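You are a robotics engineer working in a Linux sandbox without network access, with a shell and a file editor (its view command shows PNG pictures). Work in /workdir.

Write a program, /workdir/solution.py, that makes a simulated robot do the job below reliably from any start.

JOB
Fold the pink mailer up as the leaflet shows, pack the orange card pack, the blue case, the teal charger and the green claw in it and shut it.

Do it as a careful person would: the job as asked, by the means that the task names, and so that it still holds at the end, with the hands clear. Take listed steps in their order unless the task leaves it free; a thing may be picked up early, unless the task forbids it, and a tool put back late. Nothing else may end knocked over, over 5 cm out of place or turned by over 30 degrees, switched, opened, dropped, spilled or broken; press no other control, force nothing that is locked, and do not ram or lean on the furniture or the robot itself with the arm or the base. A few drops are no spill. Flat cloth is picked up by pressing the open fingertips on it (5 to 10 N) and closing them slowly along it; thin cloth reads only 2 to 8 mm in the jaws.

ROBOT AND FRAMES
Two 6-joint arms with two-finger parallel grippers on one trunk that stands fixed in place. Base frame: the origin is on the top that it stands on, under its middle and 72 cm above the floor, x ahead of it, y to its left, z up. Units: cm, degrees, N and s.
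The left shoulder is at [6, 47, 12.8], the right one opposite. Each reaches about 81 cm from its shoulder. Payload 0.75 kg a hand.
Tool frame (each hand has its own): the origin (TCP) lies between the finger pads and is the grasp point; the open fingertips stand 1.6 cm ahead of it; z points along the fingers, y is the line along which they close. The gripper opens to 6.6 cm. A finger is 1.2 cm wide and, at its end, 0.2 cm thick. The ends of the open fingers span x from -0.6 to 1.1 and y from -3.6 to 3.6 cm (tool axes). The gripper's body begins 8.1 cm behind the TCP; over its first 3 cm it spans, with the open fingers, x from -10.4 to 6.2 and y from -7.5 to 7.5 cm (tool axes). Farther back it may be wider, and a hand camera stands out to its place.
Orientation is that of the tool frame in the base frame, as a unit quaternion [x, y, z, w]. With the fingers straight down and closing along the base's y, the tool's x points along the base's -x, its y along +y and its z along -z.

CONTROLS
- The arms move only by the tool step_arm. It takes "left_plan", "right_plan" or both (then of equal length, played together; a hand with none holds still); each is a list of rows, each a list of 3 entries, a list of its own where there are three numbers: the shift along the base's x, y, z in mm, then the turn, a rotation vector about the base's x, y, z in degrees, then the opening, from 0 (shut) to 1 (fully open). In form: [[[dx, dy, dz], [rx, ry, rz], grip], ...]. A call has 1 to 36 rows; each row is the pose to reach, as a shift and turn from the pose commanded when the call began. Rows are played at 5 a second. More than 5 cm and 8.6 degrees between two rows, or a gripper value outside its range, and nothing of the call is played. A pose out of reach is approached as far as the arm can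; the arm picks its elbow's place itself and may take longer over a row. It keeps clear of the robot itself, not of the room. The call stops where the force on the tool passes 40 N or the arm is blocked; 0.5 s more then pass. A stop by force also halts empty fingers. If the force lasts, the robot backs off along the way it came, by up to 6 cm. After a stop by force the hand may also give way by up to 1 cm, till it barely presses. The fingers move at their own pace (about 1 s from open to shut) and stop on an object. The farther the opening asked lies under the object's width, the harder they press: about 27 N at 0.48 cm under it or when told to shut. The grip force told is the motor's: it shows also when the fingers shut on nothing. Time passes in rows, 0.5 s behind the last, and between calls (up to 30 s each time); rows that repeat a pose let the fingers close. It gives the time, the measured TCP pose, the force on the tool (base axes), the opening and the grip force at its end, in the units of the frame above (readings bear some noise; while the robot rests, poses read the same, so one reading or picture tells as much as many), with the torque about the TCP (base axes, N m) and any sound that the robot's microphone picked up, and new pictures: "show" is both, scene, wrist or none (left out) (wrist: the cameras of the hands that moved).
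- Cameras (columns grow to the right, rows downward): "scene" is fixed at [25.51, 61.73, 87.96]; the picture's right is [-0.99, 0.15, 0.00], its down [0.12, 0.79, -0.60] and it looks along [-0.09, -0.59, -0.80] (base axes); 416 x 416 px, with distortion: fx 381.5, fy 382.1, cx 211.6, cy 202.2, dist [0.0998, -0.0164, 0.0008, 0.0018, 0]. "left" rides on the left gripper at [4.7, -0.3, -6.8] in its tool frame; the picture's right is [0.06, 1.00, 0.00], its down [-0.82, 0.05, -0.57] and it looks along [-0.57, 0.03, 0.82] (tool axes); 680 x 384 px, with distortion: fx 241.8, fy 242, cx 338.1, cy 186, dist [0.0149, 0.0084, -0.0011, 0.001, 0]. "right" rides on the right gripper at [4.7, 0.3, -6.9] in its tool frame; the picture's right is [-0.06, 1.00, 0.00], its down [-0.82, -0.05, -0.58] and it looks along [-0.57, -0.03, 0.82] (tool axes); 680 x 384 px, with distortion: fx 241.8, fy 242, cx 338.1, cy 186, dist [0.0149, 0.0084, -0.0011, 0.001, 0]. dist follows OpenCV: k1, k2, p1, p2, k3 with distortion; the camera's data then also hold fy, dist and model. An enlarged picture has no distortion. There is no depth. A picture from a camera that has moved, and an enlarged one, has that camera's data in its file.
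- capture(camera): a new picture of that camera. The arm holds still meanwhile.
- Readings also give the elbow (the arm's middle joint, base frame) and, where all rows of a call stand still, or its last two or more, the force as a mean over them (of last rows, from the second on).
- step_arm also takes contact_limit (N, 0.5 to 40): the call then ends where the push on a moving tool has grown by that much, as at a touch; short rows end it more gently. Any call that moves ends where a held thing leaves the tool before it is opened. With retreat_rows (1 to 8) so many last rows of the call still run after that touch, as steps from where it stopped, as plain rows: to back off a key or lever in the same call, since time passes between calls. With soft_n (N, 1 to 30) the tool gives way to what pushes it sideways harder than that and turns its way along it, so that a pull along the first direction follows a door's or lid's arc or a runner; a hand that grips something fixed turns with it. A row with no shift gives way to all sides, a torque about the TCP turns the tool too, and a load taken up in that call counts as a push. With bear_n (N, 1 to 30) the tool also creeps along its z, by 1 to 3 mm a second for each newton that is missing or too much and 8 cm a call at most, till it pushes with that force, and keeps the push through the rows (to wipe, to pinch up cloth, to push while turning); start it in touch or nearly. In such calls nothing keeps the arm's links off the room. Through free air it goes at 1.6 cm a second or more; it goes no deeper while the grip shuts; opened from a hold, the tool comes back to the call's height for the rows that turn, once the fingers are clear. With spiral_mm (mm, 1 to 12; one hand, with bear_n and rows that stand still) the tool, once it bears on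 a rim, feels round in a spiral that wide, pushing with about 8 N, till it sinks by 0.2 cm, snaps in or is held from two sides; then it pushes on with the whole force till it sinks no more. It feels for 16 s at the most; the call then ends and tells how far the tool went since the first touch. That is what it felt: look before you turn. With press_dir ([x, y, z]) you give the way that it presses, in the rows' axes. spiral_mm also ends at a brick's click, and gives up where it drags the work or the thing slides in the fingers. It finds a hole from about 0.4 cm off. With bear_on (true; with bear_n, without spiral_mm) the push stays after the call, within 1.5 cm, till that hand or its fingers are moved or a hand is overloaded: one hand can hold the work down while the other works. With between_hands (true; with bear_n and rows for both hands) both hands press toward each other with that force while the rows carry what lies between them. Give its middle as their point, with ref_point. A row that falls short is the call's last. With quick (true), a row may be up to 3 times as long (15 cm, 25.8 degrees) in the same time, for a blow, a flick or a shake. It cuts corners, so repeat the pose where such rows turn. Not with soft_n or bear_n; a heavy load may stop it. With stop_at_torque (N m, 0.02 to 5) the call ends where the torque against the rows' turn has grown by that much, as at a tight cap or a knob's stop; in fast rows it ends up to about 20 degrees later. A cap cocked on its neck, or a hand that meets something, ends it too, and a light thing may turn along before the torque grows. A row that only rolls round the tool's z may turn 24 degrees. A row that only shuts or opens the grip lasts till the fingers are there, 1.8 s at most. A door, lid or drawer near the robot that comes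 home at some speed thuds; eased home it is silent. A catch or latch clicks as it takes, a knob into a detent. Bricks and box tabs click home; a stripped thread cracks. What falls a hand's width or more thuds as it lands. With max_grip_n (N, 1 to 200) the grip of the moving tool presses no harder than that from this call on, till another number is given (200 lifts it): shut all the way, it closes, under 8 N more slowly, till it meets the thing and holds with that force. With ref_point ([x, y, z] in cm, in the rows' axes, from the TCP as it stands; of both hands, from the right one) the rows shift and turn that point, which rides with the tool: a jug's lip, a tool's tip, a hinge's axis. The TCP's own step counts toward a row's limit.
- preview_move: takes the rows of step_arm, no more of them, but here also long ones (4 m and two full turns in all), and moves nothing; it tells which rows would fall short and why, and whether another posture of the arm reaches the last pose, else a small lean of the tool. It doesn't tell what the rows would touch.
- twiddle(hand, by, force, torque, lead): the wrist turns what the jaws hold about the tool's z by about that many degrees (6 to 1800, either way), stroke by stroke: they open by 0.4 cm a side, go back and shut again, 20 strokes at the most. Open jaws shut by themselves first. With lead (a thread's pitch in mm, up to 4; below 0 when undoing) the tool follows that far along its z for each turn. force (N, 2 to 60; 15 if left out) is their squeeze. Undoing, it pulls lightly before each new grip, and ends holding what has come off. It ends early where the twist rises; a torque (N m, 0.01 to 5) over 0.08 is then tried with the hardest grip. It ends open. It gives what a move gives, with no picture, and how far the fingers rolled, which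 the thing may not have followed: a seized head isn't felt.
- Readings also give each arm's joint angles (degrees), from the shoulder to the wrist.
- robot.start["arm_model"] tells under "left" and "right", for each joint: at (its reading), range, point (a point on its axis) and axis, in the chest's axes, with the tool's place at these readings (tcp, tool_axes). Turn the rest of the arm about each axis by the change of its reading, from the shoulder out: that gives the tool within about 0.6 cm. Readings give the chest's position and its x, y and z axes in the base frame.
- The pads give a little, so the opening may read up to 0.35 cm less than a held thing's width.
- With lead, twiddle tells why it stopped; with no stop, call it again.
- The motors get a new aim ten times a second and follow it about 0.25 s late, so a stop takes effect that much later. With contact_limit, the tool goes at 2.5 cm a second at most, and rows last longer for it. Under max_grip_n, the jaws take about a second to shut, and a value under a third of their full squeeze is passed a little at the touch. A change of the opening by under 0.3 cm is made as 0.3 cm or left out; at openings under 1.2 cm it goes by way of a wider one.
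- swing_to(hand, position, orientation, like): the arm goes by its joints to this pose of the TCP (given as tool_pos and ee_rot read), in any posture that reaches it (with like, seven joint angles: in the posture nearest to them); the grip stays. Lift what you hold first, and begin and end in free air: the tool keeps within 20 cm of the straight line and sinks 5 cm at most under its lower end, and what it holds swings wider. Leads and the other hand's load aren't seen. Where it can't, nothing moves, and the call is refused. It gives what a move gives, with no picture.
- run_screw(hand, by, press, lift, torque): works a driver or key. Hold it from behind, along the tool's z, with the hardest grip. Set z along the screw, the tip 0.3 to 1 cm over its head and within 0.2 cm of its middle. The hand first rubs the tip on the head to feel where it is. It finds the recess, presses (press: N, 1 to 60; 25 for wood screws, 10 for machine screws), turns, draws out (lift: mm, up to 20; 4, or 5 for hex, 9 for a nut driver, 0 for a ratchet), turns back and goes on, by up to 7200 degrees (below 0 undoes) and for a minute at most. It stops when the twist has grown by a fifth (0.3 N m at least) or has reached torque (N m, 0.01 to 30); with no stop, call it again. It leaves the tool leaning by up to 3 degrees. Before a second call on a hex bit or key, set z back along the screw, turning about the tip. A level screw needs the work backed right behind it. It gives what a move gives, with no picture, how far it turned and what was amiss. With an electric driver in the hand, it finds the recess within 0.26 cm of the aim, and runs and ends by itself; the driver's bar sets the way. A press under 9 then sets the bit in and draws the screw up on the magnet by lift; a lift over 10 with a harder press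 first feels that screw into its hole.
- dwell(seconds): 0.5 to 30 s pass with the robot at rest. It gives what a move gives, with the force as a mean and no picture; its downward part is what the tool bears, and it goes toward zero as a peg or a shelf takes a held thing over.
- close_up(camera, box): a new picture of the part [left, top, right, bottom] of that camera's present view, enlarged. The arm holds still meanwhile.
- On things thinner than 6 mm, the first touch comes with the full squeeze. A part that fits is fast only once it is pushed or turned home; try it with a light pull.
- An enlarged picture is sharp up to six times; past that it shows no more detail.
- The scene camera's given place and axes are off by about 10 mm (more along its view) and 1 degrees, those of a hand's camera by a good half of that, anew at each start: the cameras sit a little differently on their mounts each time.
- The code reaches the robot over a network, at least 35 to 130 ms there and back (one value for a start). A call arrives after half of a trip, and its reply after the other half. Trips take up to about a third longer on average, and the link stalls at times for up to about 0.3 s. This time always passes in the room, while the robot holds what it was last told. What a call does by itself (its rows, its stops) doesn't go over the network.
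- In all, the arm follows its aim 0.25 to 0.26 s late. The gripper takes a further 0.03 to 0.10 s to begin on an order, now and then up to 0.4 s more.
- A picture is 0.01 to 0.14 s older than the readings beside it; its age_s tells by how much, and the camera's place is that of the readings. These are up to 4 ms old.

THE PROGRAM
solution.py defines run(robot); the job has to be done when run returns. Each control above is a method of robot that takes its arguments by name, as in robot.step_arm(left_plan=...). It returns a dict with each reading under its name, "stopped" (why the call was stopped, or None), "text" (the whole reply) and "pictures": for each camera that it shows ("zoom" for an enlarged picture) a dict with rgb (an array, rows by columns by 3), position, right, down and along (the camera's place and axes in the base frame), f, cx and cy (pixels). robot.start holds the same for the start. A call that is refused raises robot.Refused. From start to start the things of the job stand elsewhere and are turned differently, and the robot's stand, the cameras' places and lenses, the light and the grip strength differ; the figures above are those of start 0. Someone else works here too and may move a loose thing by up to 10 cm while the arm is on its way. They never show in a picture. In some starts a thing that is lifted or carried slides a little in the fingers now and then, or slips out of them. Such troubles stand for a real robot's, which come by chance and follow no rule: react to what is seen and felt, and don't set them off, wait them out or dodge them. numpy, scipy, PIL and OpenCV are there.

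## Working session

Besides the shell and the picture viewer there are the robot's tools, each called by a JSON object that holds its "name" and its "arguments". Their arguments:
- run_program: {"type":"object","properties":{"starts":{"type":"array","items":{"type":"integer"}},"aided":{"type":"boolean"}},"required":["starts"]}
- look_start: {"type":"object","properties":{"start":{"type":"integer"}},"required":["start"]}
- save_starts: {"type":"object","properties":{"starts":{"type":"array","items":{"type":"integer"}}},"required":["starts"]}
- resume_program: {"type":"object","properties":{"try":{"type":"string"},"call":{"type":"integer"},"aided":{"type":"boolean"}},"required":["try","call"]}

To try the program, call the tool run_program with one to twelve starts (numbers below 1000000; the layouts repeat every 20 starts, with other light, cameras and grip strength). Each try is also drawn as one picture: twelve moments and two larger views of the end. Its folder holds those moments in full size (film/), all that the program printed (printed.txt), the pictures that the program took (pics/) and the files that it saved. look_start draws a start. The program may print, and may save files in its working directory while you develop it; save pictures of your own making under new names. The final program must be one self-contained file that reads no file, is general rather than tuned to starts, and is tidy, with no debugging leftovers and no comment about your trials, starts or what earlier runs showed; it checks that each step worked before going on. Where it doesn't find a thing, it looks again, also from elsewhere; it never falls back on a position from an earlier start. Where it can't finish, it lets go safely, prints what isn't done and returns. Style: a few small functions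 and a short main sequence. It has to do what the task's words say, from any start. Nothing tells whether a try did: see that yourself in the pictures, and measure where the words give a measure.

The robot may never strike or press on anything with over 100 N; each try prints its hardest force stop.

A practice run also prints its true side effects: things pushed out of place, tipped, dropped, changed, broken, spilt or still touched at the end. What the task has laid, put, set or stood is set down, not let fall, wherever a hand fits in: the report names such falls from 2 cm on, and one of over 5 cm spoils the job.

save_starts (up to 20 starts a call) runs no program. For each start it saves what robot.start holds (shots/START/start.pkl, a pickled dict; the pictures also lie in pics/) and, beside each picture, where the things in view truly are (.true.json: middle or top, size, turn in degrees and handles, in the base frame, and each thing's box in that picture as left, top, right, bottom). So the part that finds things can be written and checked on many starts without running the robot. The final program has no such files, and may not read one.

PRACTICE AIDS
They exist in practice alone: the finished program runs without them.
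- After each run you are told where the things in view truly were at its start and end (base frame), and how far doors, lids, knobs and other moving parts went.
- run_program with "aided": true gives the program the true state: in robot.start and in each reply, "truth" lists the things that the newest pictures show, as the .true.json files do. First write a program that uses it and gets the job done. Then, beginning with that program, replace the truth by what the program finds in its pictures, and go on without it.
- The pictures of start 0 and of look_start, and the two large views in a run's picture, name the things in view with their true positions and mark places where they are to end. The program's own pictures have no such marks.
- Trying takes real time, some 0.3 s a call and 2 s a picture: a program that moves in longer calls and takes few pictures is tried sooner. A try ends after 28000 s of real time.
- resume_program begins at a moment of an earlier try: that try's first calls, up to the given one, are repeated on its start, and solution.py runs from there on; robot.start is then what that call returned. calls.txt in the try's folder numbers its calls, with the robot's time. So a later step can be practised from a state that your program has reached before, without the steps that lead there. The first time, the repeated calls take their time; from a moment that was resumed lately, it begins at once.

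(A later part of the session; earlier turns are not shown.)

```bash
cd /workdir; ls; wc -l src/*.py; cat src/a_model.py
```

```text
an1.pkl
an1.py
an2.pkl
an2.py
an3.py
an4.py
an5.py
an6.py
an7.py
blind.py
build.py
cl.sh
ctl.py
dev.py
dev_v1.py
e0.py
e1.py
e2.py
e3.py
e4.py
e5.py
e6.py
e7.py
e8.py
e9.py
ed.py
ev.sh
fake.py
fk.sh
fr.py
go.sh
kin.py
kin0.py
lib.py
lib0.py
log.pkl
marks.pkl
mont.py
no.py
pics
pl.py
rect.py
runs
see.py
sh.py
shots
show.py
sim
simlib.py
simrun.py
solution.py
src
src_v1
src_v2
st.py
start0
steps.py
t1.py
t10.py
t11.py
t12.py
t2.py
t3.py
t4.py
t5.py
t6.py
t7.py
t8.py
t9.py
v
  255 src/a_model.py
  165 src/b_arms.py
  252 src/c_see.py
  175 src/d_cell.py
  271 src/e_plan.py
  271 src/f_fold.py
  233 src/g_pack.py
   75 src/h_job.py
 1697 total
"""Fold the pink mailer, pack the four things in it and shut it.

Lengths are in cm and forces in N. Joint angles are in radians, all other angles in degrees.
"""
from collections import namedtuple
from contextlib import suppress
from itertools import groupby, product

import cv2
import numpy as np
from scipy.optimize import least_squares
from scipy.spatial.distance import cdist
from scipy.spatial.transform import Rotation


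class Failed(Exception):
    """A step did not work."""


# ---------------------------------------------------------------- geometry

X, Y, Z = np.eye(3)


def unit(v):
    v = np.asarray(v, float)
    return v / (np.linalg.norm(v, axis=-1, keepdims=True) + 1e-12)


def turn(vector):
    """Rotation matrix of a rotation vector in degrees."""
    vector = np.asarray(vector, float)
    return Rotation.from_rotvec(vector.reshape(-1, 3), degrees=True).as_matrix().reshape(vector.shape + (3,))


def turn_of(R):
    return Rotation.from_matrix(R).as_rotvec(degrees=True)


def bearing_of(v):
    return np.degrees(np.arctan2(v[1], v[0]))


def sin(degrees):
    return np.sin(np.radians(degrees))


def cos(degrees):
    return np.cos(np.radians(degrees))


# ---------------------------------------------------------------- the arms

HANDS = LEFT, RIGHT = 'left', 'right'
OTHER = {LEFT: RIGHT, RIGHT: LEFT}
SHOULDER = {LEFT: np.array([6, 47, 12.8]), RIGHT: np.array([6, -47, 12.8])}
UPPER_ARM, CRANK, FOREARM, WRIST = 30.59, np.radians(11.22), 30.0, 19.98
LINKS = np.array([0 * Z, UPPER_ARM * (np.sin(CRANK) * X + np.cos(CRANK) * Z), FOREARM * Z, 0 * Z, WRIST * Z, 0 * Z])
AXES = np.array([Z, Y, Y, Z, Y, Z])
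TIP = np.array([0.3, 0, 1.6])       # midway between the fingertips, in the tool frame
OPEN = 6.6
FLIPS = 1, -1                       # the hand works the same when it is rolled by half a turn
# The joints keep to these angles: inside their range, off a folded elbow and off a straight wrist.
LOWEST, HIGHEST = np.radians([[-150, -95, 30, -170, 10, -170], [150, 66, 155, 170, 121, 170]])

# Balls (x, y, z, radius; from TIP) that cover one shut finger, and the rest of the hand.
FINGER = np.array([[0, .1, -.4, .4], [0, .5, -2, 1.1], [-.2, 1, -4, 1.7], [-.4, 1.5, -6.5, 2.4]])
PALM = np.array([[-.2, y, -10.2, 2] for y in (-6, -3, 0, 3, 6)]
                + [[4.3, 0, -9.5, 2], [-5, 0, -13, 3], [-8.2, 0, -12.8, 3.2], [0, 0, -14, 3.4], [0, 0, -18, 3.4], [0, 0, -21.6, 3.6]])

# Where a hand is to be: its TIP, the tool's axes (columns), the opening, the force it pushes with,
# how far it moves in one row on the way there, the seconds it stays, and how hard it may squeeze.
CREEP, SLOW, STEADY, BRISK = .2, .5, 1.2, 2
Pose = namedtuple('Pose', 'tip R gap force step pause squeeze', defaults=[0 * Z, STEADY, 0, 200])


def pointing(bearing, tilt, roll=0):
    """Tool axes, tilted from straight down toward the bearing. At roll 0 the fingertips are level, at 90 one is above the other."""
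    return turn(bearing * Z) @ turn((180 - tilt) * Y) @ turn(roll * Z)


def chain(hand, q):
    """The points and axes of the six joints (the last point is the TCP), and the tool's axes."""
    R, p, points, axes = np.eye(3), SHOULDER[hand] + 0 * q[..., :3], [], []
    for i in range(6):
        R = R @ turn(np.degrees(q[..., i, None]) * AXES[i])
        points.append(p)
        axes.append(R @ AXES[i])
        p = p + R @ LINKS[i]
    return np.stack(points, -2), np.stack(axes, -2), R


def tip_of(hand, q):
    points, _, R = chain(hand, q)
    return points[..., 5, :] + R @ TIP, R


def joints_for(hand, tip, R):
    """Joint angles with the elbow up; out of reach the arm is stretched."""
    wrist = tip - R @ (TIP + WRIST * Z) - SHOULDER[hand]
    bend = np.arccos(np.clip(((wrist ** 2).sum(-1) - UPPER_ARM ** 2 - FOREARM ** 2) / (2 * UPPER_ARM * FOREARM), -1, 1))
    lean = (np.arctan2(np.hypot(wrist[..., 0], wrist[..., 1]), wrist[..., 2])
            - np.arctan2(FOREARM * np.sin(bend), UPPER_ARM + FOREARM * np.cos(bend)))
    swing = np.arctan2(wrist[..., 1], wrist[..., 0])
    M = turn(-np.degrees(lean + bend)[..., None] * Y) @ turn(-np.degrees(swing)[..., None] * Z) @ R
    return np.stack([swing, lean - CRANK, bend + CRANK, np.arctan2(M[..., 1, 2], M[..., 0, 2]),
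                     np.arccos(np.clip(M[..., 2, 2], -1, 1)), np.arctan2(M[..., 2, 1], -M[..., 2, 0])], -1)


def leeway(q):
    """Degrees left to the nearest joint limit."""
    return np.degrees(np.minimum(q - LOWEST, HIGHEST - q)).min(-1)


def hand_balls(tip, R, gap):
    """Balls that cover a hand (or one in each of several poses): eight for the fingers, then the rest."""
    finger = FINGER + [0, gap / 2, 0, 0]
    local = np.vstack([finger, finger * [1, -1, 1, 1], PALM])
    centres = tip[..., None, :] + local[:, :3] @ R.swapaxes(-1, -2)
    return np.concatenate([centres, local[:, 3:] + 0 * centres[..., :1]], -1)


def arm_balls(hand, q, gap):
    """Like hand_balls for the postures q, followed by balls for the forearm and the upper arm."""
    points, _, R = chain(hand, q)
    share = np.linspace(0, 1, 7)[1:, None]
    centres = np.concatenate([points[..., [a], :] * (1 - share) + points[..., [b], :] * share for a, b in ((4, 2), (2, 1))], -2)
    links = np.concatenate([centres, 3.6 + 0 * centres[..., :1]], -1)
    return np.concatenate([hand_balls(points[..., 5, :] + R @ TIP, R, gap), links], -2)


def distance(balls, others):
    """The least distance of each ball from any of the others."""
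    flat = balls.reshape(-1, 4)
    return ((cdist(flat[:, :3], others[:, :3]) - others[:, 3]).min(1) - flat[:, 3]).reshape(balls.shape[:-1])


def as_balls(points, radius):
    return np.c_[points, np.full(len(points), radius)]


POLE = np.array([[0, 0, 1, 5.2], [0, 0, 5, 4.8], [0, 0, 9, 3.2]] + [[0, 0, z, 2] for z in range(12, 60, 2)])
BASES = {hand: np.array([[x, y, 0, 10], [x, y, 10, 6.5], [x - 12, y, 2, 6]]) for hand, (x, y, _) in SHOULDER.items()}


# ---------------------------------------------------------------- the mailer
# Its frame lies under the middle of its floor, with y toward the lid. Parts on the side +x end in '+'.

CARD = 0.3
WALL_Y, LID_Y, TUCK_Y = 6.66, 12.96, 25.94
EAR_X, OUTER_X, TOP_X, INNER_X, END_X, WING_X, WING_END = 10.5, 10.84, 17.13, 17.81, 23.83, 9.7, 15.03
SIDE = {1: '+', -1: '-'}

# The panel it hangs on, a point of that crease, the way from there into the panel, its outline on the flat blank.
Panel = namedtuple('Panel', 'parent crease outward outline')


def blank_panels():
    def both_sides(half):
        return half + [(-x, y) for x, y in half[::-1]]

    def side(outline, s, t=1):
        return [(s * x, t * y) for x, y in outline][::s * t]

    def band(half):
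        return [(x, -y) for x, y in half] + half[::-1]

    ear = [(EAR_X, 6.99), (16.33, 6.99), (16.69, 7.38), (16.69, 11.13), (14.17, 12.5), (EAR_X, 12.77)]
    inner = band([(INNER_X, 6.38), (END_X, 6.06), (END_X, 4.7), (24.08, 4.5), (24.08, 2.5), (END_X, 2.3)])
    wing = [(WING_X, 13.27), (10.68, 13.46), (12.17, 14.33), (13.6, 16.06), (WING_END, 18.62), (WING_END, 23.3), (WING_X, 25.28)]
    panels = {'floor': (None, 0, Z, both_sides([(OUTER_X, -WALL_Y), (OUTER_X, WALL_Y)])),
              'front': ('floor', WALL_Y, -Y, both_sides([(.4, -11.95), (.9, -12.35), (1.1, -LID_Y), (EAR_X, -LID_Y), (EAR_X, -WALL_Y)])),
              'back': ('floor', WALL_Y, Y, both_sides([(EAR_X, WALL_Y), (EAR_X, LID_Y)])),
              'lid': ('back', LID_Y, Y, both_sides([(WING_X, LID_Y), (WING_X, TUCK_Y)])),
              'tuck': ('lid', TUCK_Y, Y, both_sides([(9.19, TUCK_Y), (9.19, 29.7), (8.55, 30.98), (7.3, 31.6)]))}
    for s, n in SIDE.items():
        panels.update({'outer' + n: ('floor', OUTER_X, s * X, side(band([(OUTER_X, 6.78), (TOP_X, 6.78)]), s)),
                       'top' + n: ('outer' + n, TOP_X, s * X, side(band([(TOP_X, 6.38), (INNER_X, 6.38)]), s)),
                       'inner' + n: ('top' + n, INNER_X, s * X, side(inner, s)),
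                       'front ear' + n: ('front', EAR_X, s * X, side(ear, s, -1)),
                       'back ear' + n: ('back', EAR_X, s * X, side(ear, s)),
                       'wing' + n: ('lid', WING_X, s * X, side(wing, s))})
    return {name: Panel(parent, at * way + CARD / 2 * Z, way, np.float32(outline))
            for name, (parent, at, way, outline) in panels.items()}


PANELS = blank_panels()
SLOTS = [np.float32([(s * 10.145 + a * .225, t * 3.51 + b * 1.36) for a, b in ((-1, -1), (-1, 1), (1, 1), (1, -1))])
         for s in SIDE for t in SIDE]
CHART = np.zeros((800, 800), np.uint8)          # the panels' numbers from 1, on a grid of 1 mm
for number, panel in enumerate(PANELS.values(), 1):
    cv2.fillPoly(CHART, [np.int32(np.round(panel.outline * 10 + 400))], number)


def panel_at(flat):
    """Index of the panel at points of the flat blank, or -1."""
    cell = np.clip(np.round(flat[..., :2] * 10 + 400), 0, 799).astype(int)
    return CHART[cell[..., 1], cell[..., 0]].astype(int) - 1


def along(outline, step):
    """Points along an outline, and its outward normals there."""
    points, normals = [], []
    for a, b in zip(outline, np.roll(outline, -1, 0)):
        count = int(np.linalg.norm(b - a) / step)
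        points += [[*(a + (b - a) * (i + .5) / count), 0] for i in range(count)]
        normals += [unit([b[1] - a[1], a[0] - b[0], 0])] * count
    return np.array(points), np.array(normals)


def panel_edges():
    """Points on the panels' edges, their outward normals, their panels and the panels creased to them (-1 at a cut)."""
    found, names = [], list(PANELS)
    for index, outline in list(enumerate(p.outline for p in PANELS.values())) + [(0, slot) for slot in SLOTS]:
        points, normals = along(outline, .4)
        beyond = [b if b >= 0 and (names[index] == PANELS[names[b]].parent or names[b] == PANELS[names[index]].parent) else -1
                  for b in panel_at(points + .14 * normals)]
        found.append(np.c_[points + CARD / 2 * Z, normals, np.full(len(points), index), beyond])
    found = np.vstack(found)
    return found[:, :3], found[:, 3:6], *found[:, 6:].T.astype(int)


EDGE, EDGE_NORMAL, EDGE_PANEL, EDGE_BEYOND = panel_edges()
RIM = np.flatnonzero(EDGE_BEYOND < 0)[::3]
FACE = np.array([[x, y, CARD / 2] for x in np.arange(-23.25, 24, 1.5) for y in np.arange(-12, 32, 1.5)])
FACE = FACE[panel_at(FACE) >= 0]
FACE_PANEL = panel_at(FACE)


def flat_box(x, y, yaw):
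    """The mailer's state: its place on the table and the angle of each crease."""
    return dict(dict.fromkeys(list(PANELS)[1:], 0.), x=x, y=y, yaw=yaw)


def frames(box):
    """For each panel, the turn and shift from the flat blank to the base frame."""
    found = {'floor': (turn(box['yaw'] * Z), np.array([box['x'], box['y'], 0.]))}
    folds = turn([np.cross(p.outward, Z) * box[name] for name, p in PANELS.items() if p.parent])
    for (name, panel), fold in zip(list(PANELS.items())[1:], folds):
        R, shift = found[panel.parent]
        found[name] = R @ fold, R @ (panel.crease - fold @ panel.crease) + shift
    return tuple(map(np.array, zip(*found.values())))


def frame_of(box, name):
    return tuple(part[list(PANELS).index(name)] for part in frames(box))


def placed(frame, points, panels):
    return np.einsum('nij,nj->ni', frame[0][panels], points) + frame[1][panels]


def box_balls(box):
    frame = frames(box)
    return as_balls(np.vstack([placed(frame, FACE, FACE_PANEL), placed(frame, EDGE[RIM], EDGE_PANEL[RIM])]), CARD / 2)
```

```bash
cd /workdir; cat src/b_arms.py src/c_see.py
```

```text
# ---------------------------------------------------------------- moving

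# Per joint: the sag under gravity (rad per N m), the lag that friction leaves, and the stiffness (N m per rad).
SAG = np.radians([0, .16, .11, .55, .35, 0])
LAG, LAG_PER_LOAD = np.radians([[.18, .55, .48, .25, .28, .22], [0, .07, 0, 0, 0, 0]])
STIFFNESS = np.array([160, 265, 227, 60, 60, 30.])
PARKED = {LEFT: np.radians([0, -22, 108, 0, 88, 0]), RIGHT: np.radians([0, -22, 108, 0, 88, 0])}

Posture = namedtuple('Posture', 'q gap force', defaults=[0 * Z])


class Arms:
    """Moves the hands to true poses, making up for the joints' offsets, sag and friction."""

    def __init__(self, robot):
        self.robot = robot
        self.offset = {hand: np.zeros(6) for hand in HANDS}     # true angles minus read ones
        self.heading = {hand: np.zeros(6) for hand in HANDS}    # the way that each joint last moved
        self.reading, self.aim, self.sent = robot.start, {}, {}
        self.clicks, self.last_moved = 0, LEFT
        self.anchor()

    def anchor(self):
        """Rows count from the commanded pose, which is not told at the start or after a stop: command a known one."""
        for hand in HANDS:
            position, R = self.read_pose(hand)
            with suppress(self.robot.Refused):
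                self.reading = self.robot.swing_to(hand=hand, position=(position + Z).tolist(), orientation=list(self.reading[hand + '_ee_rot']),
                                                   like=list(self.reading[hand + '_joint angles']))
            self.sent[hand] = position + Z, R
            self.aim[hand] = Posture(self.read(hand) + self.offset[hand], self.reading[hand + '_finger_gap'])

    def back_off(self):
        """Let go of whatever the hands hold and draw them back, the working hand first."""
        for hand in self.last_moved, OTHER[self.last_moved]:
            tip, R, gap, *_ = self.pose(hand)
            if gap > .08 and self.reading[hand + '_grasp_force'] > 3:
                gap = min(gap + 2, OPEN)
            away = tip + 7 * unit(.5 * Z - R[:, 2]) * (tip[2] < 15 or gap < OPEN - .2)
            for pose in Pose(tip, R, gap), Pose(away, R, gap, step=SLOW):
                with suppress(Failed):
                    self.follow(hand, [pose] * 2)
        self.anchor()

    def read_pose(self, hand):
        return np.array(self.reading[hand + '_tool_pos']), Rotation.from_quat(self.reading[hand + '_ee_rot']).as_matrix()

    def read(self, hand):
        position, R = self.read_pose(hand)
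        return joints_for(hand, position + R @ TIP, R)

    def pose(self, hand):
        """Where the hand truly is."""
        return Pose(*tip_of(hand, self.read(hand) + self.offset[hand]), self.reading[hand + '_finger_gap'])

    def aimed(self, hand):
        return Pose(*tip_of(hand, self.aim[hand].q), *self.aim[hand][1:])

    def balls(self, hand):
        return arm_balls(hand, *self.aim[hand][:2])

    def set_offset(self, hand, offset):
        self.aim[hand] = self.aim[hand]._replace(q=self.aim[hand].q + offset - self.offset[hand])
        self.offset[hand] = offset

    def command(self, hand, posture):
        """The pose to ask for so that the arm comes to this posture next."""
        points, axes, R = chain(hand, posture.q)
        weights = (8.8, points[2], 2), (5.9, points[4], 4), (8.8, (points[4] + points[5]) / 2, 6)
        gravity = sum(-weight / 100 * np.cross(axes, at - points)[:, 2] * (np.arange(6) < joints) for weight, at, joints in weights)
        push = np.cross(axes, points[5] + R @ TIP - points) @ posture.force / 100 / STIFFNESS
        self.heading[hand] = np.clip(self.heading[hand] + (posture.q - self.aim[hand].q + push / 2) / np.radians(.12), -1, 1)
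        self.aim[hand] = posture
        points, _, R = chain(hand, posture.q - self.offset[hand] - SAG * gravity + push
                             + self.heading[hand] * (LAG + LAG_PER_LOAD * abs(gravity)))
        return points[5], R

    def play(self, tracks, **options):
        """Go through equally long lists of postures, five a second."""
        rows, last, self.last_moved = [], {hand: self.sent[hand] for hand in tracks}, list(tracks)[0]
        for postures in zip(*tracks.values()):
            now = {hand: self.command(hand, posture) for hand, posture in zip(tracks, postures)}
            steps = {hand: (now[hand][0] - last[hand][0], turn_of(now[hand][1] @ last[hand][1].T)) for hand in tracks}
            count = 1 + int(max(max(np.linalg.norm(s) / 4.9, np.linalg.norm(t) / 8.5) for s, t in steps.values()))
            rows += [{hand: (last[hand][0] + s * share, turn(t * share) @ last[hand][1], self.aim[hand].gap)
                      for hand, (s, t) in steps.items()} for share in np.arange(1, count + 1) / count]
            last = now
        for first in range(0, len(rows), 36):
            part = rows[first:first + 36]
            self.reading = self.robot.step_arm(**options, **{hand + '_plan': [
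                [(10 * (p - self.sent[hand][0])).tolist(), turn_of(R @ self.sent[hand][1].T).tolist(), float(np.clip(gap / OPEN, 0, 1))]
                for p, R, gap in (row[hand] for row in part)] for hand in tracks})
            self.sent.update({hand: part[-1][hand][:2] for hand in tracks})
            self.clicks += str(self.reading.get('heard')).count('click')
            if self.reading['stopped'] or 'out of reach' in self.reading['text']:
                for hand in HANDS:
                    self.aim[hand] = Posture(self.read(hand) + self.offset[hand], self.aim[hand].gap)
                    self.heading[hand] = np.zeros(6)
                    self.sent[hand] = self.command(hand, self.aim[hand])
                raise Failed(self.reading['stopped'] or 'a pose is out of reach')

    def move(self, paths, **options):
        """Go straight from pose to pose. The hands reach their nth poses together."""
        tracks, last = {hand: [] for hand in paths}, {hand: self.aimed(hand) for hand in paths}
        for poses in zip(*paths.values()):
            now = dict(zip(paths, poses))
            turns = {hand: turn_of(now[hand].R @ last[hand].R.T) for hand in paths}
            count = 1 + int(max(max(np.linalg.norm(now[hand].tip - last[hand].tip) / now[hand].step, np.linalg.norm(turns[hand]) / 7,
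                                    abs(now[hand].gap - last[hand].gap) / 1.3) for hand in paths))
            for hand in paths:
                a, b = last[hand], now[hand]
                for share in np.arange(1, count + 1) / count:
                    q = joints_for(hand, a.tip + (b.tip - a.tip) * share, turn(turns[hand] * share) @ a.R)
                    tracks[hand].append(Posture(q, a.gap + (b.gap - a.gap) * share, a.force + (b.force - a.force) * share))
            last = now
        self.play(tracks, **options)

    def insist(self, hand, pose):
        """Stay for the pose's pause and push as hard as it takes to get there, up to the pose's force."""
        points, axes, _ = chain(hand, self.aim[hand].q)
        way, push = unit(pose.force), np.linalg.norm(self.aim[hand].force)
        give = ((np.cross(axes, pose.tip - points) @ way) ** 2 / STIFFNESS).sum() / 100 + 1e-6
        for _ in range(pose.pause):
            self.move({hand: [pose._replace(force=push * way)] * 2})
            push = np.clip(push + .8 * (pose.tip - self.pose(hand).tip) @ way / give, 0, np.linalg.norm(pose.force))

    def follow(self, hand, path):
        for (pause, squeeze), poses in groupby(path, lambda pose: (pose.pause, pose.squeeze)):
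            if pause:
                self.insist(hand, next(poses))
            else:
                self.move({hand: list(poses)}, max_grip_n=squeeze)


def joint_line(hand, a, b):
    """Rows that go straight from the posture a to b."""
    length = np.linalg.norm(np.diff(tip_of(hand, np.linspace(a, b, 7))[0], axis=0), axis=1).sum()
    return np.linspace(a, b, 2 + int(max(length / 4, np.degrees(np.linalg.norm(b - a)) / 8)))[1:]


def route(hand, start, goal, room):
    """Rows from start to goal that keep room(postures) up: two trees of postures grow at random until they meet."""
    def is_free(a, b):
        track = np.linspace(a, b, 3 + int(np.linalg.norm(b - a) / .06))
        return (room(track) >= np.minimum(margin, (at_ends + 4 * cdist(track, [start, goal])).min(1))).all()

    def shortened(way):
        skip = next(n for n in range(len(way) - 1, 0, -1) if n == 1 or is_free(way[0], way[n]))
        return [*joint_line(hand, way[0], way[skip]), *(shortened(way[skip:]) if skip < len(way) - 1 else [])]

    at_ends, random, trees = room(np.array([start, goal])) - .3, np.random.default_rng(0), ([[start]], [[goal]])
    for count, margin in enumerate(np.linspace(2.5, .8, 2000)):
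        mine, other = trees[count % 2], trees[1 - count % 2]
        branch = mine[random.integers(len(mine))]
        step = np.radians(random.normal([0, -12, 0, 0, 0, 0], [20, 20, 20, 30, 30, 30])) * random.uniform(.1, 1) * (count > 0)
        branch = branch + [np.clip(branch[-1] + step, LOWEST, HIGHEST)]
        if is_free(*branch[-2:]):
            mine.append(branch)
            nearest = min(other, key=lambda twig: np.linalg.norm(twig[-1] - branch[-1]))
            for twig in other[0], other[-1], nearest:
                if is_free(branch[-1], twig[-1]):
                    return shortened((branch + twig[::-1])[::1 - count % 2 * 2])
    raise Failed(f'no free way for the {hand} arm')


# ---------------------------------------------------------------- seeing

class View:
    """A picture and its camera. A hand's camera also has the arm's read angles and its place in the tool frame."""

    def __init__(self, picture, camera, arms):
        self.rgb, self.camera = np.float32(picture['rgb']), camera
        self.focal = np.array([picture['f'], picture.get('fy', picture['f'])])
        self.centre = np.array([picture['cx'], picture['cy']])
        self.dist = np.array(picture.get('dist', np.zeros(5)), float)
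        axes = Rotation.from_matrix(np.transpose([picture['right'], picture['down'], picture['along']])).as_matrix()
        self.told = self.place = np.array(picture['position'], float), axes
        if camera in HANDS:
            position, R = arms.read_pose(camera)
            self.q, self.gap = arms.read(camera), arms.reading[camera + '_finger_gap']
            self.told = (self.place[0] - position) @ R, R.T @ axes
        smooth = cv2.GaussianBlur(self.rgb, (0, 0), 1)
        red, green, blue = cv2.split(smooth)
        self.hsv = cv2.split(cv2.cvtColor(smooth, cv2.COLOR_RGB2HSV))
        self.pink = red - green + np.minimum(blue - green, 0)
        self.slope = np.dstack(np.gradient(self.pink)[::-1])
        self.is_pink = cv2.blur(self.pink, (3, 3)) > .16 * cv2.blur(red, (3, 3)) + 2
        self.is_bare = np.float32((self.pink < .06 * red) & (green > .6 * np.percentile(green, 80)))        # light, so no arm hides it
        self.contrast = np.median(self.pink[self.is_pink]) if self.is_pink.any() else 40

    def true_place(self, mount, offset=None):
        """The camera's place, given the error of its mount (shift and turn) and its arm's joint offsets."""
        position, axes = self.told[0] + mount[:3], turn(mount[3:]) @ self.told[1]
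        if self.camera not in HANDS:
            return position, axes
        points, _, R = chain(self.camera, self.q + offset)
        return points[5] + R @ position, R @ axes

    def pixels(self, points, place=None):
        position, axes = place or self.place
        local = (points - position) @ axes
        x, y = np.moveaxis(local[..., :2] / np.maximum(local[..., 2:], 1e-3), -1, 0)
        k1, k2, p1, p2, k3 = self.dist
        r = np.minimum(x * x + y * y, 4)
        scale = 1 + r * (k1 + r * (k2 + r * k3)) + 2 * np.clip(p1 * y + p2 * x, -.1, .1)
        return np.stack([x * scale + p2 * r, y * scale + p1 * r], -1) * self.focal + self.centre

    def scale(self, point):
        """Pixels per cm at a point."""
        return self.focal[0] / max((point - self.place[0]) @ self.place[1][:, 2], .4 * np.linalg.norm(point - self.place[0]))

    def shows(self, pixels):
        return ((pixels > 2) & (pixels < np.array(self.pink.shape[::-1]) - 3)).all(-1)


def sample(image, pixels):
    return cv2.remap(np.float32(image), np.float32(np.clip(pixels, -9, 9999)), None, cv2.INTER_LINEAR)


def table_grid(low, high, step, height=0.):
    x, y = np.meshgrid(np.arange(low[0], high[0], step), np.arange(low[1], high[1], step))
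    return np.dstack([x, y, 0 * x + height])


def best_match(score, grid, shape, size, yaws):
    """Place (x, y, yaw) and worth of the best match on a map of the table; shape weighs points in its own frame."""
    step = grid[0, 1, 0] - grid[0, 0, 0]
    half = int(size / step)
    patch = table_grid([-half] * 2, [half + 1] * 2, 1) * step
    padded, found = np.float32(np.pad(score, half)), []
    for yaw in yaws:
        weights = np.float32(shape(patch @ turn(yaw * Z)))
        _, worth, _, (column, row) = cv2.minMaxLoc(cv2.matchTemplate(padded, weights, cv2.TM_CCORR))
        found.append((worth / weights[weights > 0].sum(), *grid[row, column, :2], yaw))
    return max(found)[1:], max(found)[0]


def spot_blank(views):
    """The rough place of the flat blank, or None."""
    grid = table_grid((-25, -70), (70, 70), 1.)
    pink = np.max([sample(view.is_pink, view.pixels(grid)) for view in views], 0)
    place, worth = best_match(pink, grid, lambda points: np.where(panel_at(points) >= 0, 1, -.5), 34, range(0, 360, 3))
    return flat_box(*place) if worth > .35 else None


def hidden(frame, points, eye):
    """Which points have a panel between them and the eye."""
    R, shift = frame
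    start = np.einsum('pji,pnj->pni', R, points - shift[:, None])
    way = unit(np.einsum('pji,pj->pi', R, eye - shift)[:, None] - start)
    reach = (CARD / 2 - start[..., 2]) / (way[..., 2] + 1e-9)
    hit = panel_at(start + way * reach[..., None]) == np.arange(len(R))[:, None]
    return (hit & (reach > .1) & (reach < np.linalg.norm(points - eye, axis=1))).any(0)


def edges_in(view, frame, place, which=slice(None)):
    """The edges that the view should show: points of the blank, their panels, pixels and outward normals.
    A crease shows where the panel beyond it is turned out of sight."""
    edge, outward, panels, beyond = EDGE[which], EDGE_NORMAL[which], EDGE_PANEL[which], EDGE_BEYOND[which]
    facing = (unit(place[0] - placed(frame, edge, panels)) * frame[0][panels, :, 2]).sum(1)
    flat = edge + CARD / 2 * (np.sign(facing)[:, None] * Z + (beyond >= 0)[:, None] * .6 * outward)
    points = placed(frame, flat, panels)
    pixels = view.pixels(points, place)
    ahead = view.pixels(placed(frame, flat + .05 * np.cross(Z, outward), panels), place) - pixels
    normals = unit(ahead[:, ::-1] * [-1, 1]) * np.sign(facing)[:, None]
    turned = ((view.pixels(placed(frame, edge + 3 * outward, beyond), place) - pixels) * normals).sum(1) < 0
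    seen = view.shows(pixels) & (abs(facing) > .1) & ((beyond < 0) | turned)
    seen[seen] = ~hidden(frame, points[seen], place[0])
    return flat[seen], panels[seen], pixels[seen], normals[seen]


def edge_strength(view, pixels, normals, shifts):
    """How steeply the pink falls off along each normal, at these shifts; about 1 at a clean edge."""
    slope = sample(view.slope, pixels[:, None] + normals[:, None] * shifts[:, None]) / (.27 * view.contrast)
    return -(slope * normals[:, None]).sum(-1) - abs((slope * (normals[:, ::-1] * [-1, 1])[:, None]).sum(-1))


def match_edges(view, frame, place, reach):
    """Like edges_in, but only edges that the picture shows within reach (pixels), at the pixels where it does."""
    flat, panels, pixels, normals = edges_in(view, frame, place)
    if len(flat):
        shifts = np.arange(-reach, reach + .1, .5)
        strength = edge_strength(view, pixels, normals, shifts)
        rows, best = np.arange(len(flat)), (strength * (1 - .3 * (shifts / reach) ** 2))[:, 1:-1].argmax(1) + 1
        before, peak, after = (strength[rows, best + i] for i in (-1, 0, 1))
        shift = shifts[best] + .5 * np.clip((after - before) / np.maximum(2 * (2 * peak - before - after), 1e-6), -1, 1)
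        return tuple(a[peak > .3] for a in (flat, panels, pixels + normals * shift[:, None], normals))
    return flat, panels, pixels, normals


def misfit(view, frame, place, matches):
    flat, panels, pixels, normals = matches
    return ((view.pixels(placed(frame, flat, panels), place) - pixels) * normals).sum(1)


def solve(errors, x, prior, scale):
    """Least squares that shrugs off errors far beyond scale and keeps x near 0 by prior; also the Hessian."""
    base = errors(x)
    J = np.transpose([(errors(x + 1e-3 * step) - base) / 1e-3 for step in np.eye(len(x))])
    new = x
    for _ in range(6):
        weighted = J.T / (1 + ((base + J @ (new - x)) / scale) ** 2)
        hessian = weighted @ J + np.diag((scale / prior) ** 2)
        new = np.linalg.solve(hessian, weighted @ (J @ x - base))
    return new, hessian


def locate_camera(view, box):
    """The camera's place as the blank shows it (in the blank's frame) and the weights of that fix, or None."""
    def place(x):
        return view.place[0] + x[:3], turn(x[3:]) @ view.place[1]

    frame, x = frames(box), np.zeros(6)
    for reach in 44, 36, 28, 20, 14, 10, 7, 5, 4, 3, 3:
        matches = match_edges(view, frame, place(x), reach)
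        x, hessian = solve(lambda x: misfit(view, frame, place(x), matches), x, np.repeat([.8, 3], 3), reach / 6)
    good = (abs(misfit(view, frame, place(x), matches)) < .7).sum()
    if good < max(60, .3 * len(edges_in(view, frame, place(x))[0])):
        return None
    (position, axes), R, shift = place(x), frame[0][0], frame[1][0]
    spread = np.linalg.inv(hessian) + np.diag(np.repeat([.03, .06], 3) ** 2)
    return (position - shift) @ R, R.T @ axes, np.linalg.cholesky(np.linalg.inv(spread)).T


def calibration_from(fixes, box):
    """The blank's place, the joints' offsets and the mounts' errors that explain the cameras' places best."""
    def unpack(x):
        return (flat_box(*(x[:3] + [box['x'], box['y'], box['yaw']])), dict(zip(HANDS, np.radians([x[3:9], x[9:15]]))),
                dict(zip((*HANDS, 'scene'), x[15:].reshape(3, 6))))

    def errors(x):
        blank, offsets, mounts = unpack(x)
        R, found = turn(blank['yaw'] * Z), []
        for view, (position, axes, weights) in fixes:
            place = view.true_place(mounts[view.camera], offsets.get(view.camera))
            found.append(weights @ np.r_[R @ position + [blank['x'], blank['y'], 0] - place[0], turn_of(R @ axes @ place[1].T)])
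        return np.concatenate(found)

    prior = np.r_[9, 9, 9, [2, 1, 1, 4, 3, 4] * 2, [.6, .6, .6, .6, .6, .4] * 2, 1.5, 1.5, 1.5, 1, 1, 1]
    x = np.zeros(len(prior))
    for scale in 30, 10, 4, 2, 2:
        x, _ = solve(errors, x, prior * scale, scale)
    return unpack(x)


def carried_by(*names):
    """For each panel, whether it turns with one of these creases."""
    def carried(name):
        return name in names or name is not None and carried(PANELS[name].parent)

    return np.array([carried(name) for name in PANELS])


def support(views, box, panels):
    """How well the views bear out these panels of the mailer: edges that show count for it, card that is missing against it."""
    frame, total = frames(box), 0
    faces = placed(frame, FACE, FACE_PANEL)[panels[FACE_PANEL]]
    for view in views:
        total -= 2 * sample(view.is_bare, view.pixels(faces)[None]).sum()
        _, _, pixels, normals = edges_in(view, frame, view.place, panels[EDGE_PANEL])
        if len(pixels):
            strength = edge_strength(view, pixels, normals, np.linspace(-.25, .25, 7) * view.scale(faces[0]))
            total += (np.clip(2 * strength.max(1), 0, 1) - .3).sum()
    return total


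def refine(views, box, names, reaches):
    """Fit the mailer's place and these creases to edges within shrinking reaches. Each camera may be turned a little."""
    def unpack(x):
        state = {**box, **{key: box[key] + change for key, change in zip(keys, x)}}
        return state, [(view.place[0], view.place[1] @ turn([*tilt, 0])) for view, tilt in zip(views, x[len(keys):].reshape(-1, 2))]

    def errors(x):
        state, places = unpack(x)
        frame = frames(state)
        return np.concatenate([misfit(view, frame, place, found) / scale for view, place, found, scale in zip(views, places, matches, scales)])

    keys, scales = ['x', 'y', 'yaw', *names], [view.scale([box['x'], box['y'], 3]) for view in views]
    prior = np.r_[3, 3, 9, [.7] * len(names), [.02] * 2 * len(views)]
    x = np.zeros(len(prior))
    for reach in reaches:
        state, places = unpack(x)
        matches = [match_edges(view, frames(state), place, max(2.5, reach * scale)) for view, place, scale in zip(views, places, scales)]
        x, _ = solve(errors, x, prior, reach / 5)
    return unpack(x)[0]


def rough_place(views, box):
    """The nearby place at which the mailer covers the most pink."""
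    places = np.array(list(product(np.arange(-10.5, 11, 1.5), np.arange(-10.5, 11, 1.5), range(-36, 37, 6)))) + [box['x'], box['y'], box['yaw']]
    own = placed(frames(dict(box, x=0, y=0, yaw=0)), FACE, FACE_PANEL)[::3]
    points = own @ turn(places[:, 2:] * Z).swapaxes(1, 2) + places[:, None] * [1, 1, 0]
    cover = sum(sample(1. * view.is_pink - view.is_bare, view.pixels(points)).sum(1) for view in views)
    return {**box, **dict(zip(('x', 'y', 'yaw'), places[cover.argmax()]))}


def scan(views, box, name):
    """Try a crease (or all three of a side) at all angles; it keeps the expected one unless another is clearly better."""
    panels, whole = carried_by(name), carried_by('floor')
    radius = ((EDGE - PANELS[name].crease) @ PANELS[name].outward)[panels[EDGE_PANEL]].max()
    states = [{**box, name: angle} for angle in np.arange(-20, 125, 25 / radius)]
    if name.startswith('outer'):
        states = [{**box, name: angle, 'top' + name[-1]: bend, 'inner' + name[-1]: bend} for angle in range(0, 91, 5) for bend in range(0, 91, 3)]
    states = sorted(states, key=lambda state: support(views, state, panels))[-12:]
    best = max(states, key=lambda state: support(views, state, whole))
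    return best if support(views, best, whole) > support(views, box, whole) + 8 else box


def see_mailer(views, box, moved, loose):
    """The mailer's state, given the expected one, the creases that have been worked and those that can move at all."""
    states = [refine(views, start, [], (2.5, 1.8, 1.2, .8, .5)) for start in (box, rough_place(views, box))]
    box = max(states, key=lambda state: support(views, state, carried_by('floor')))
    for name in moved:
        box = scan(views, box, name)
    return refine(views, box, loose, (1.2, .8, .6, .4, .4))
```

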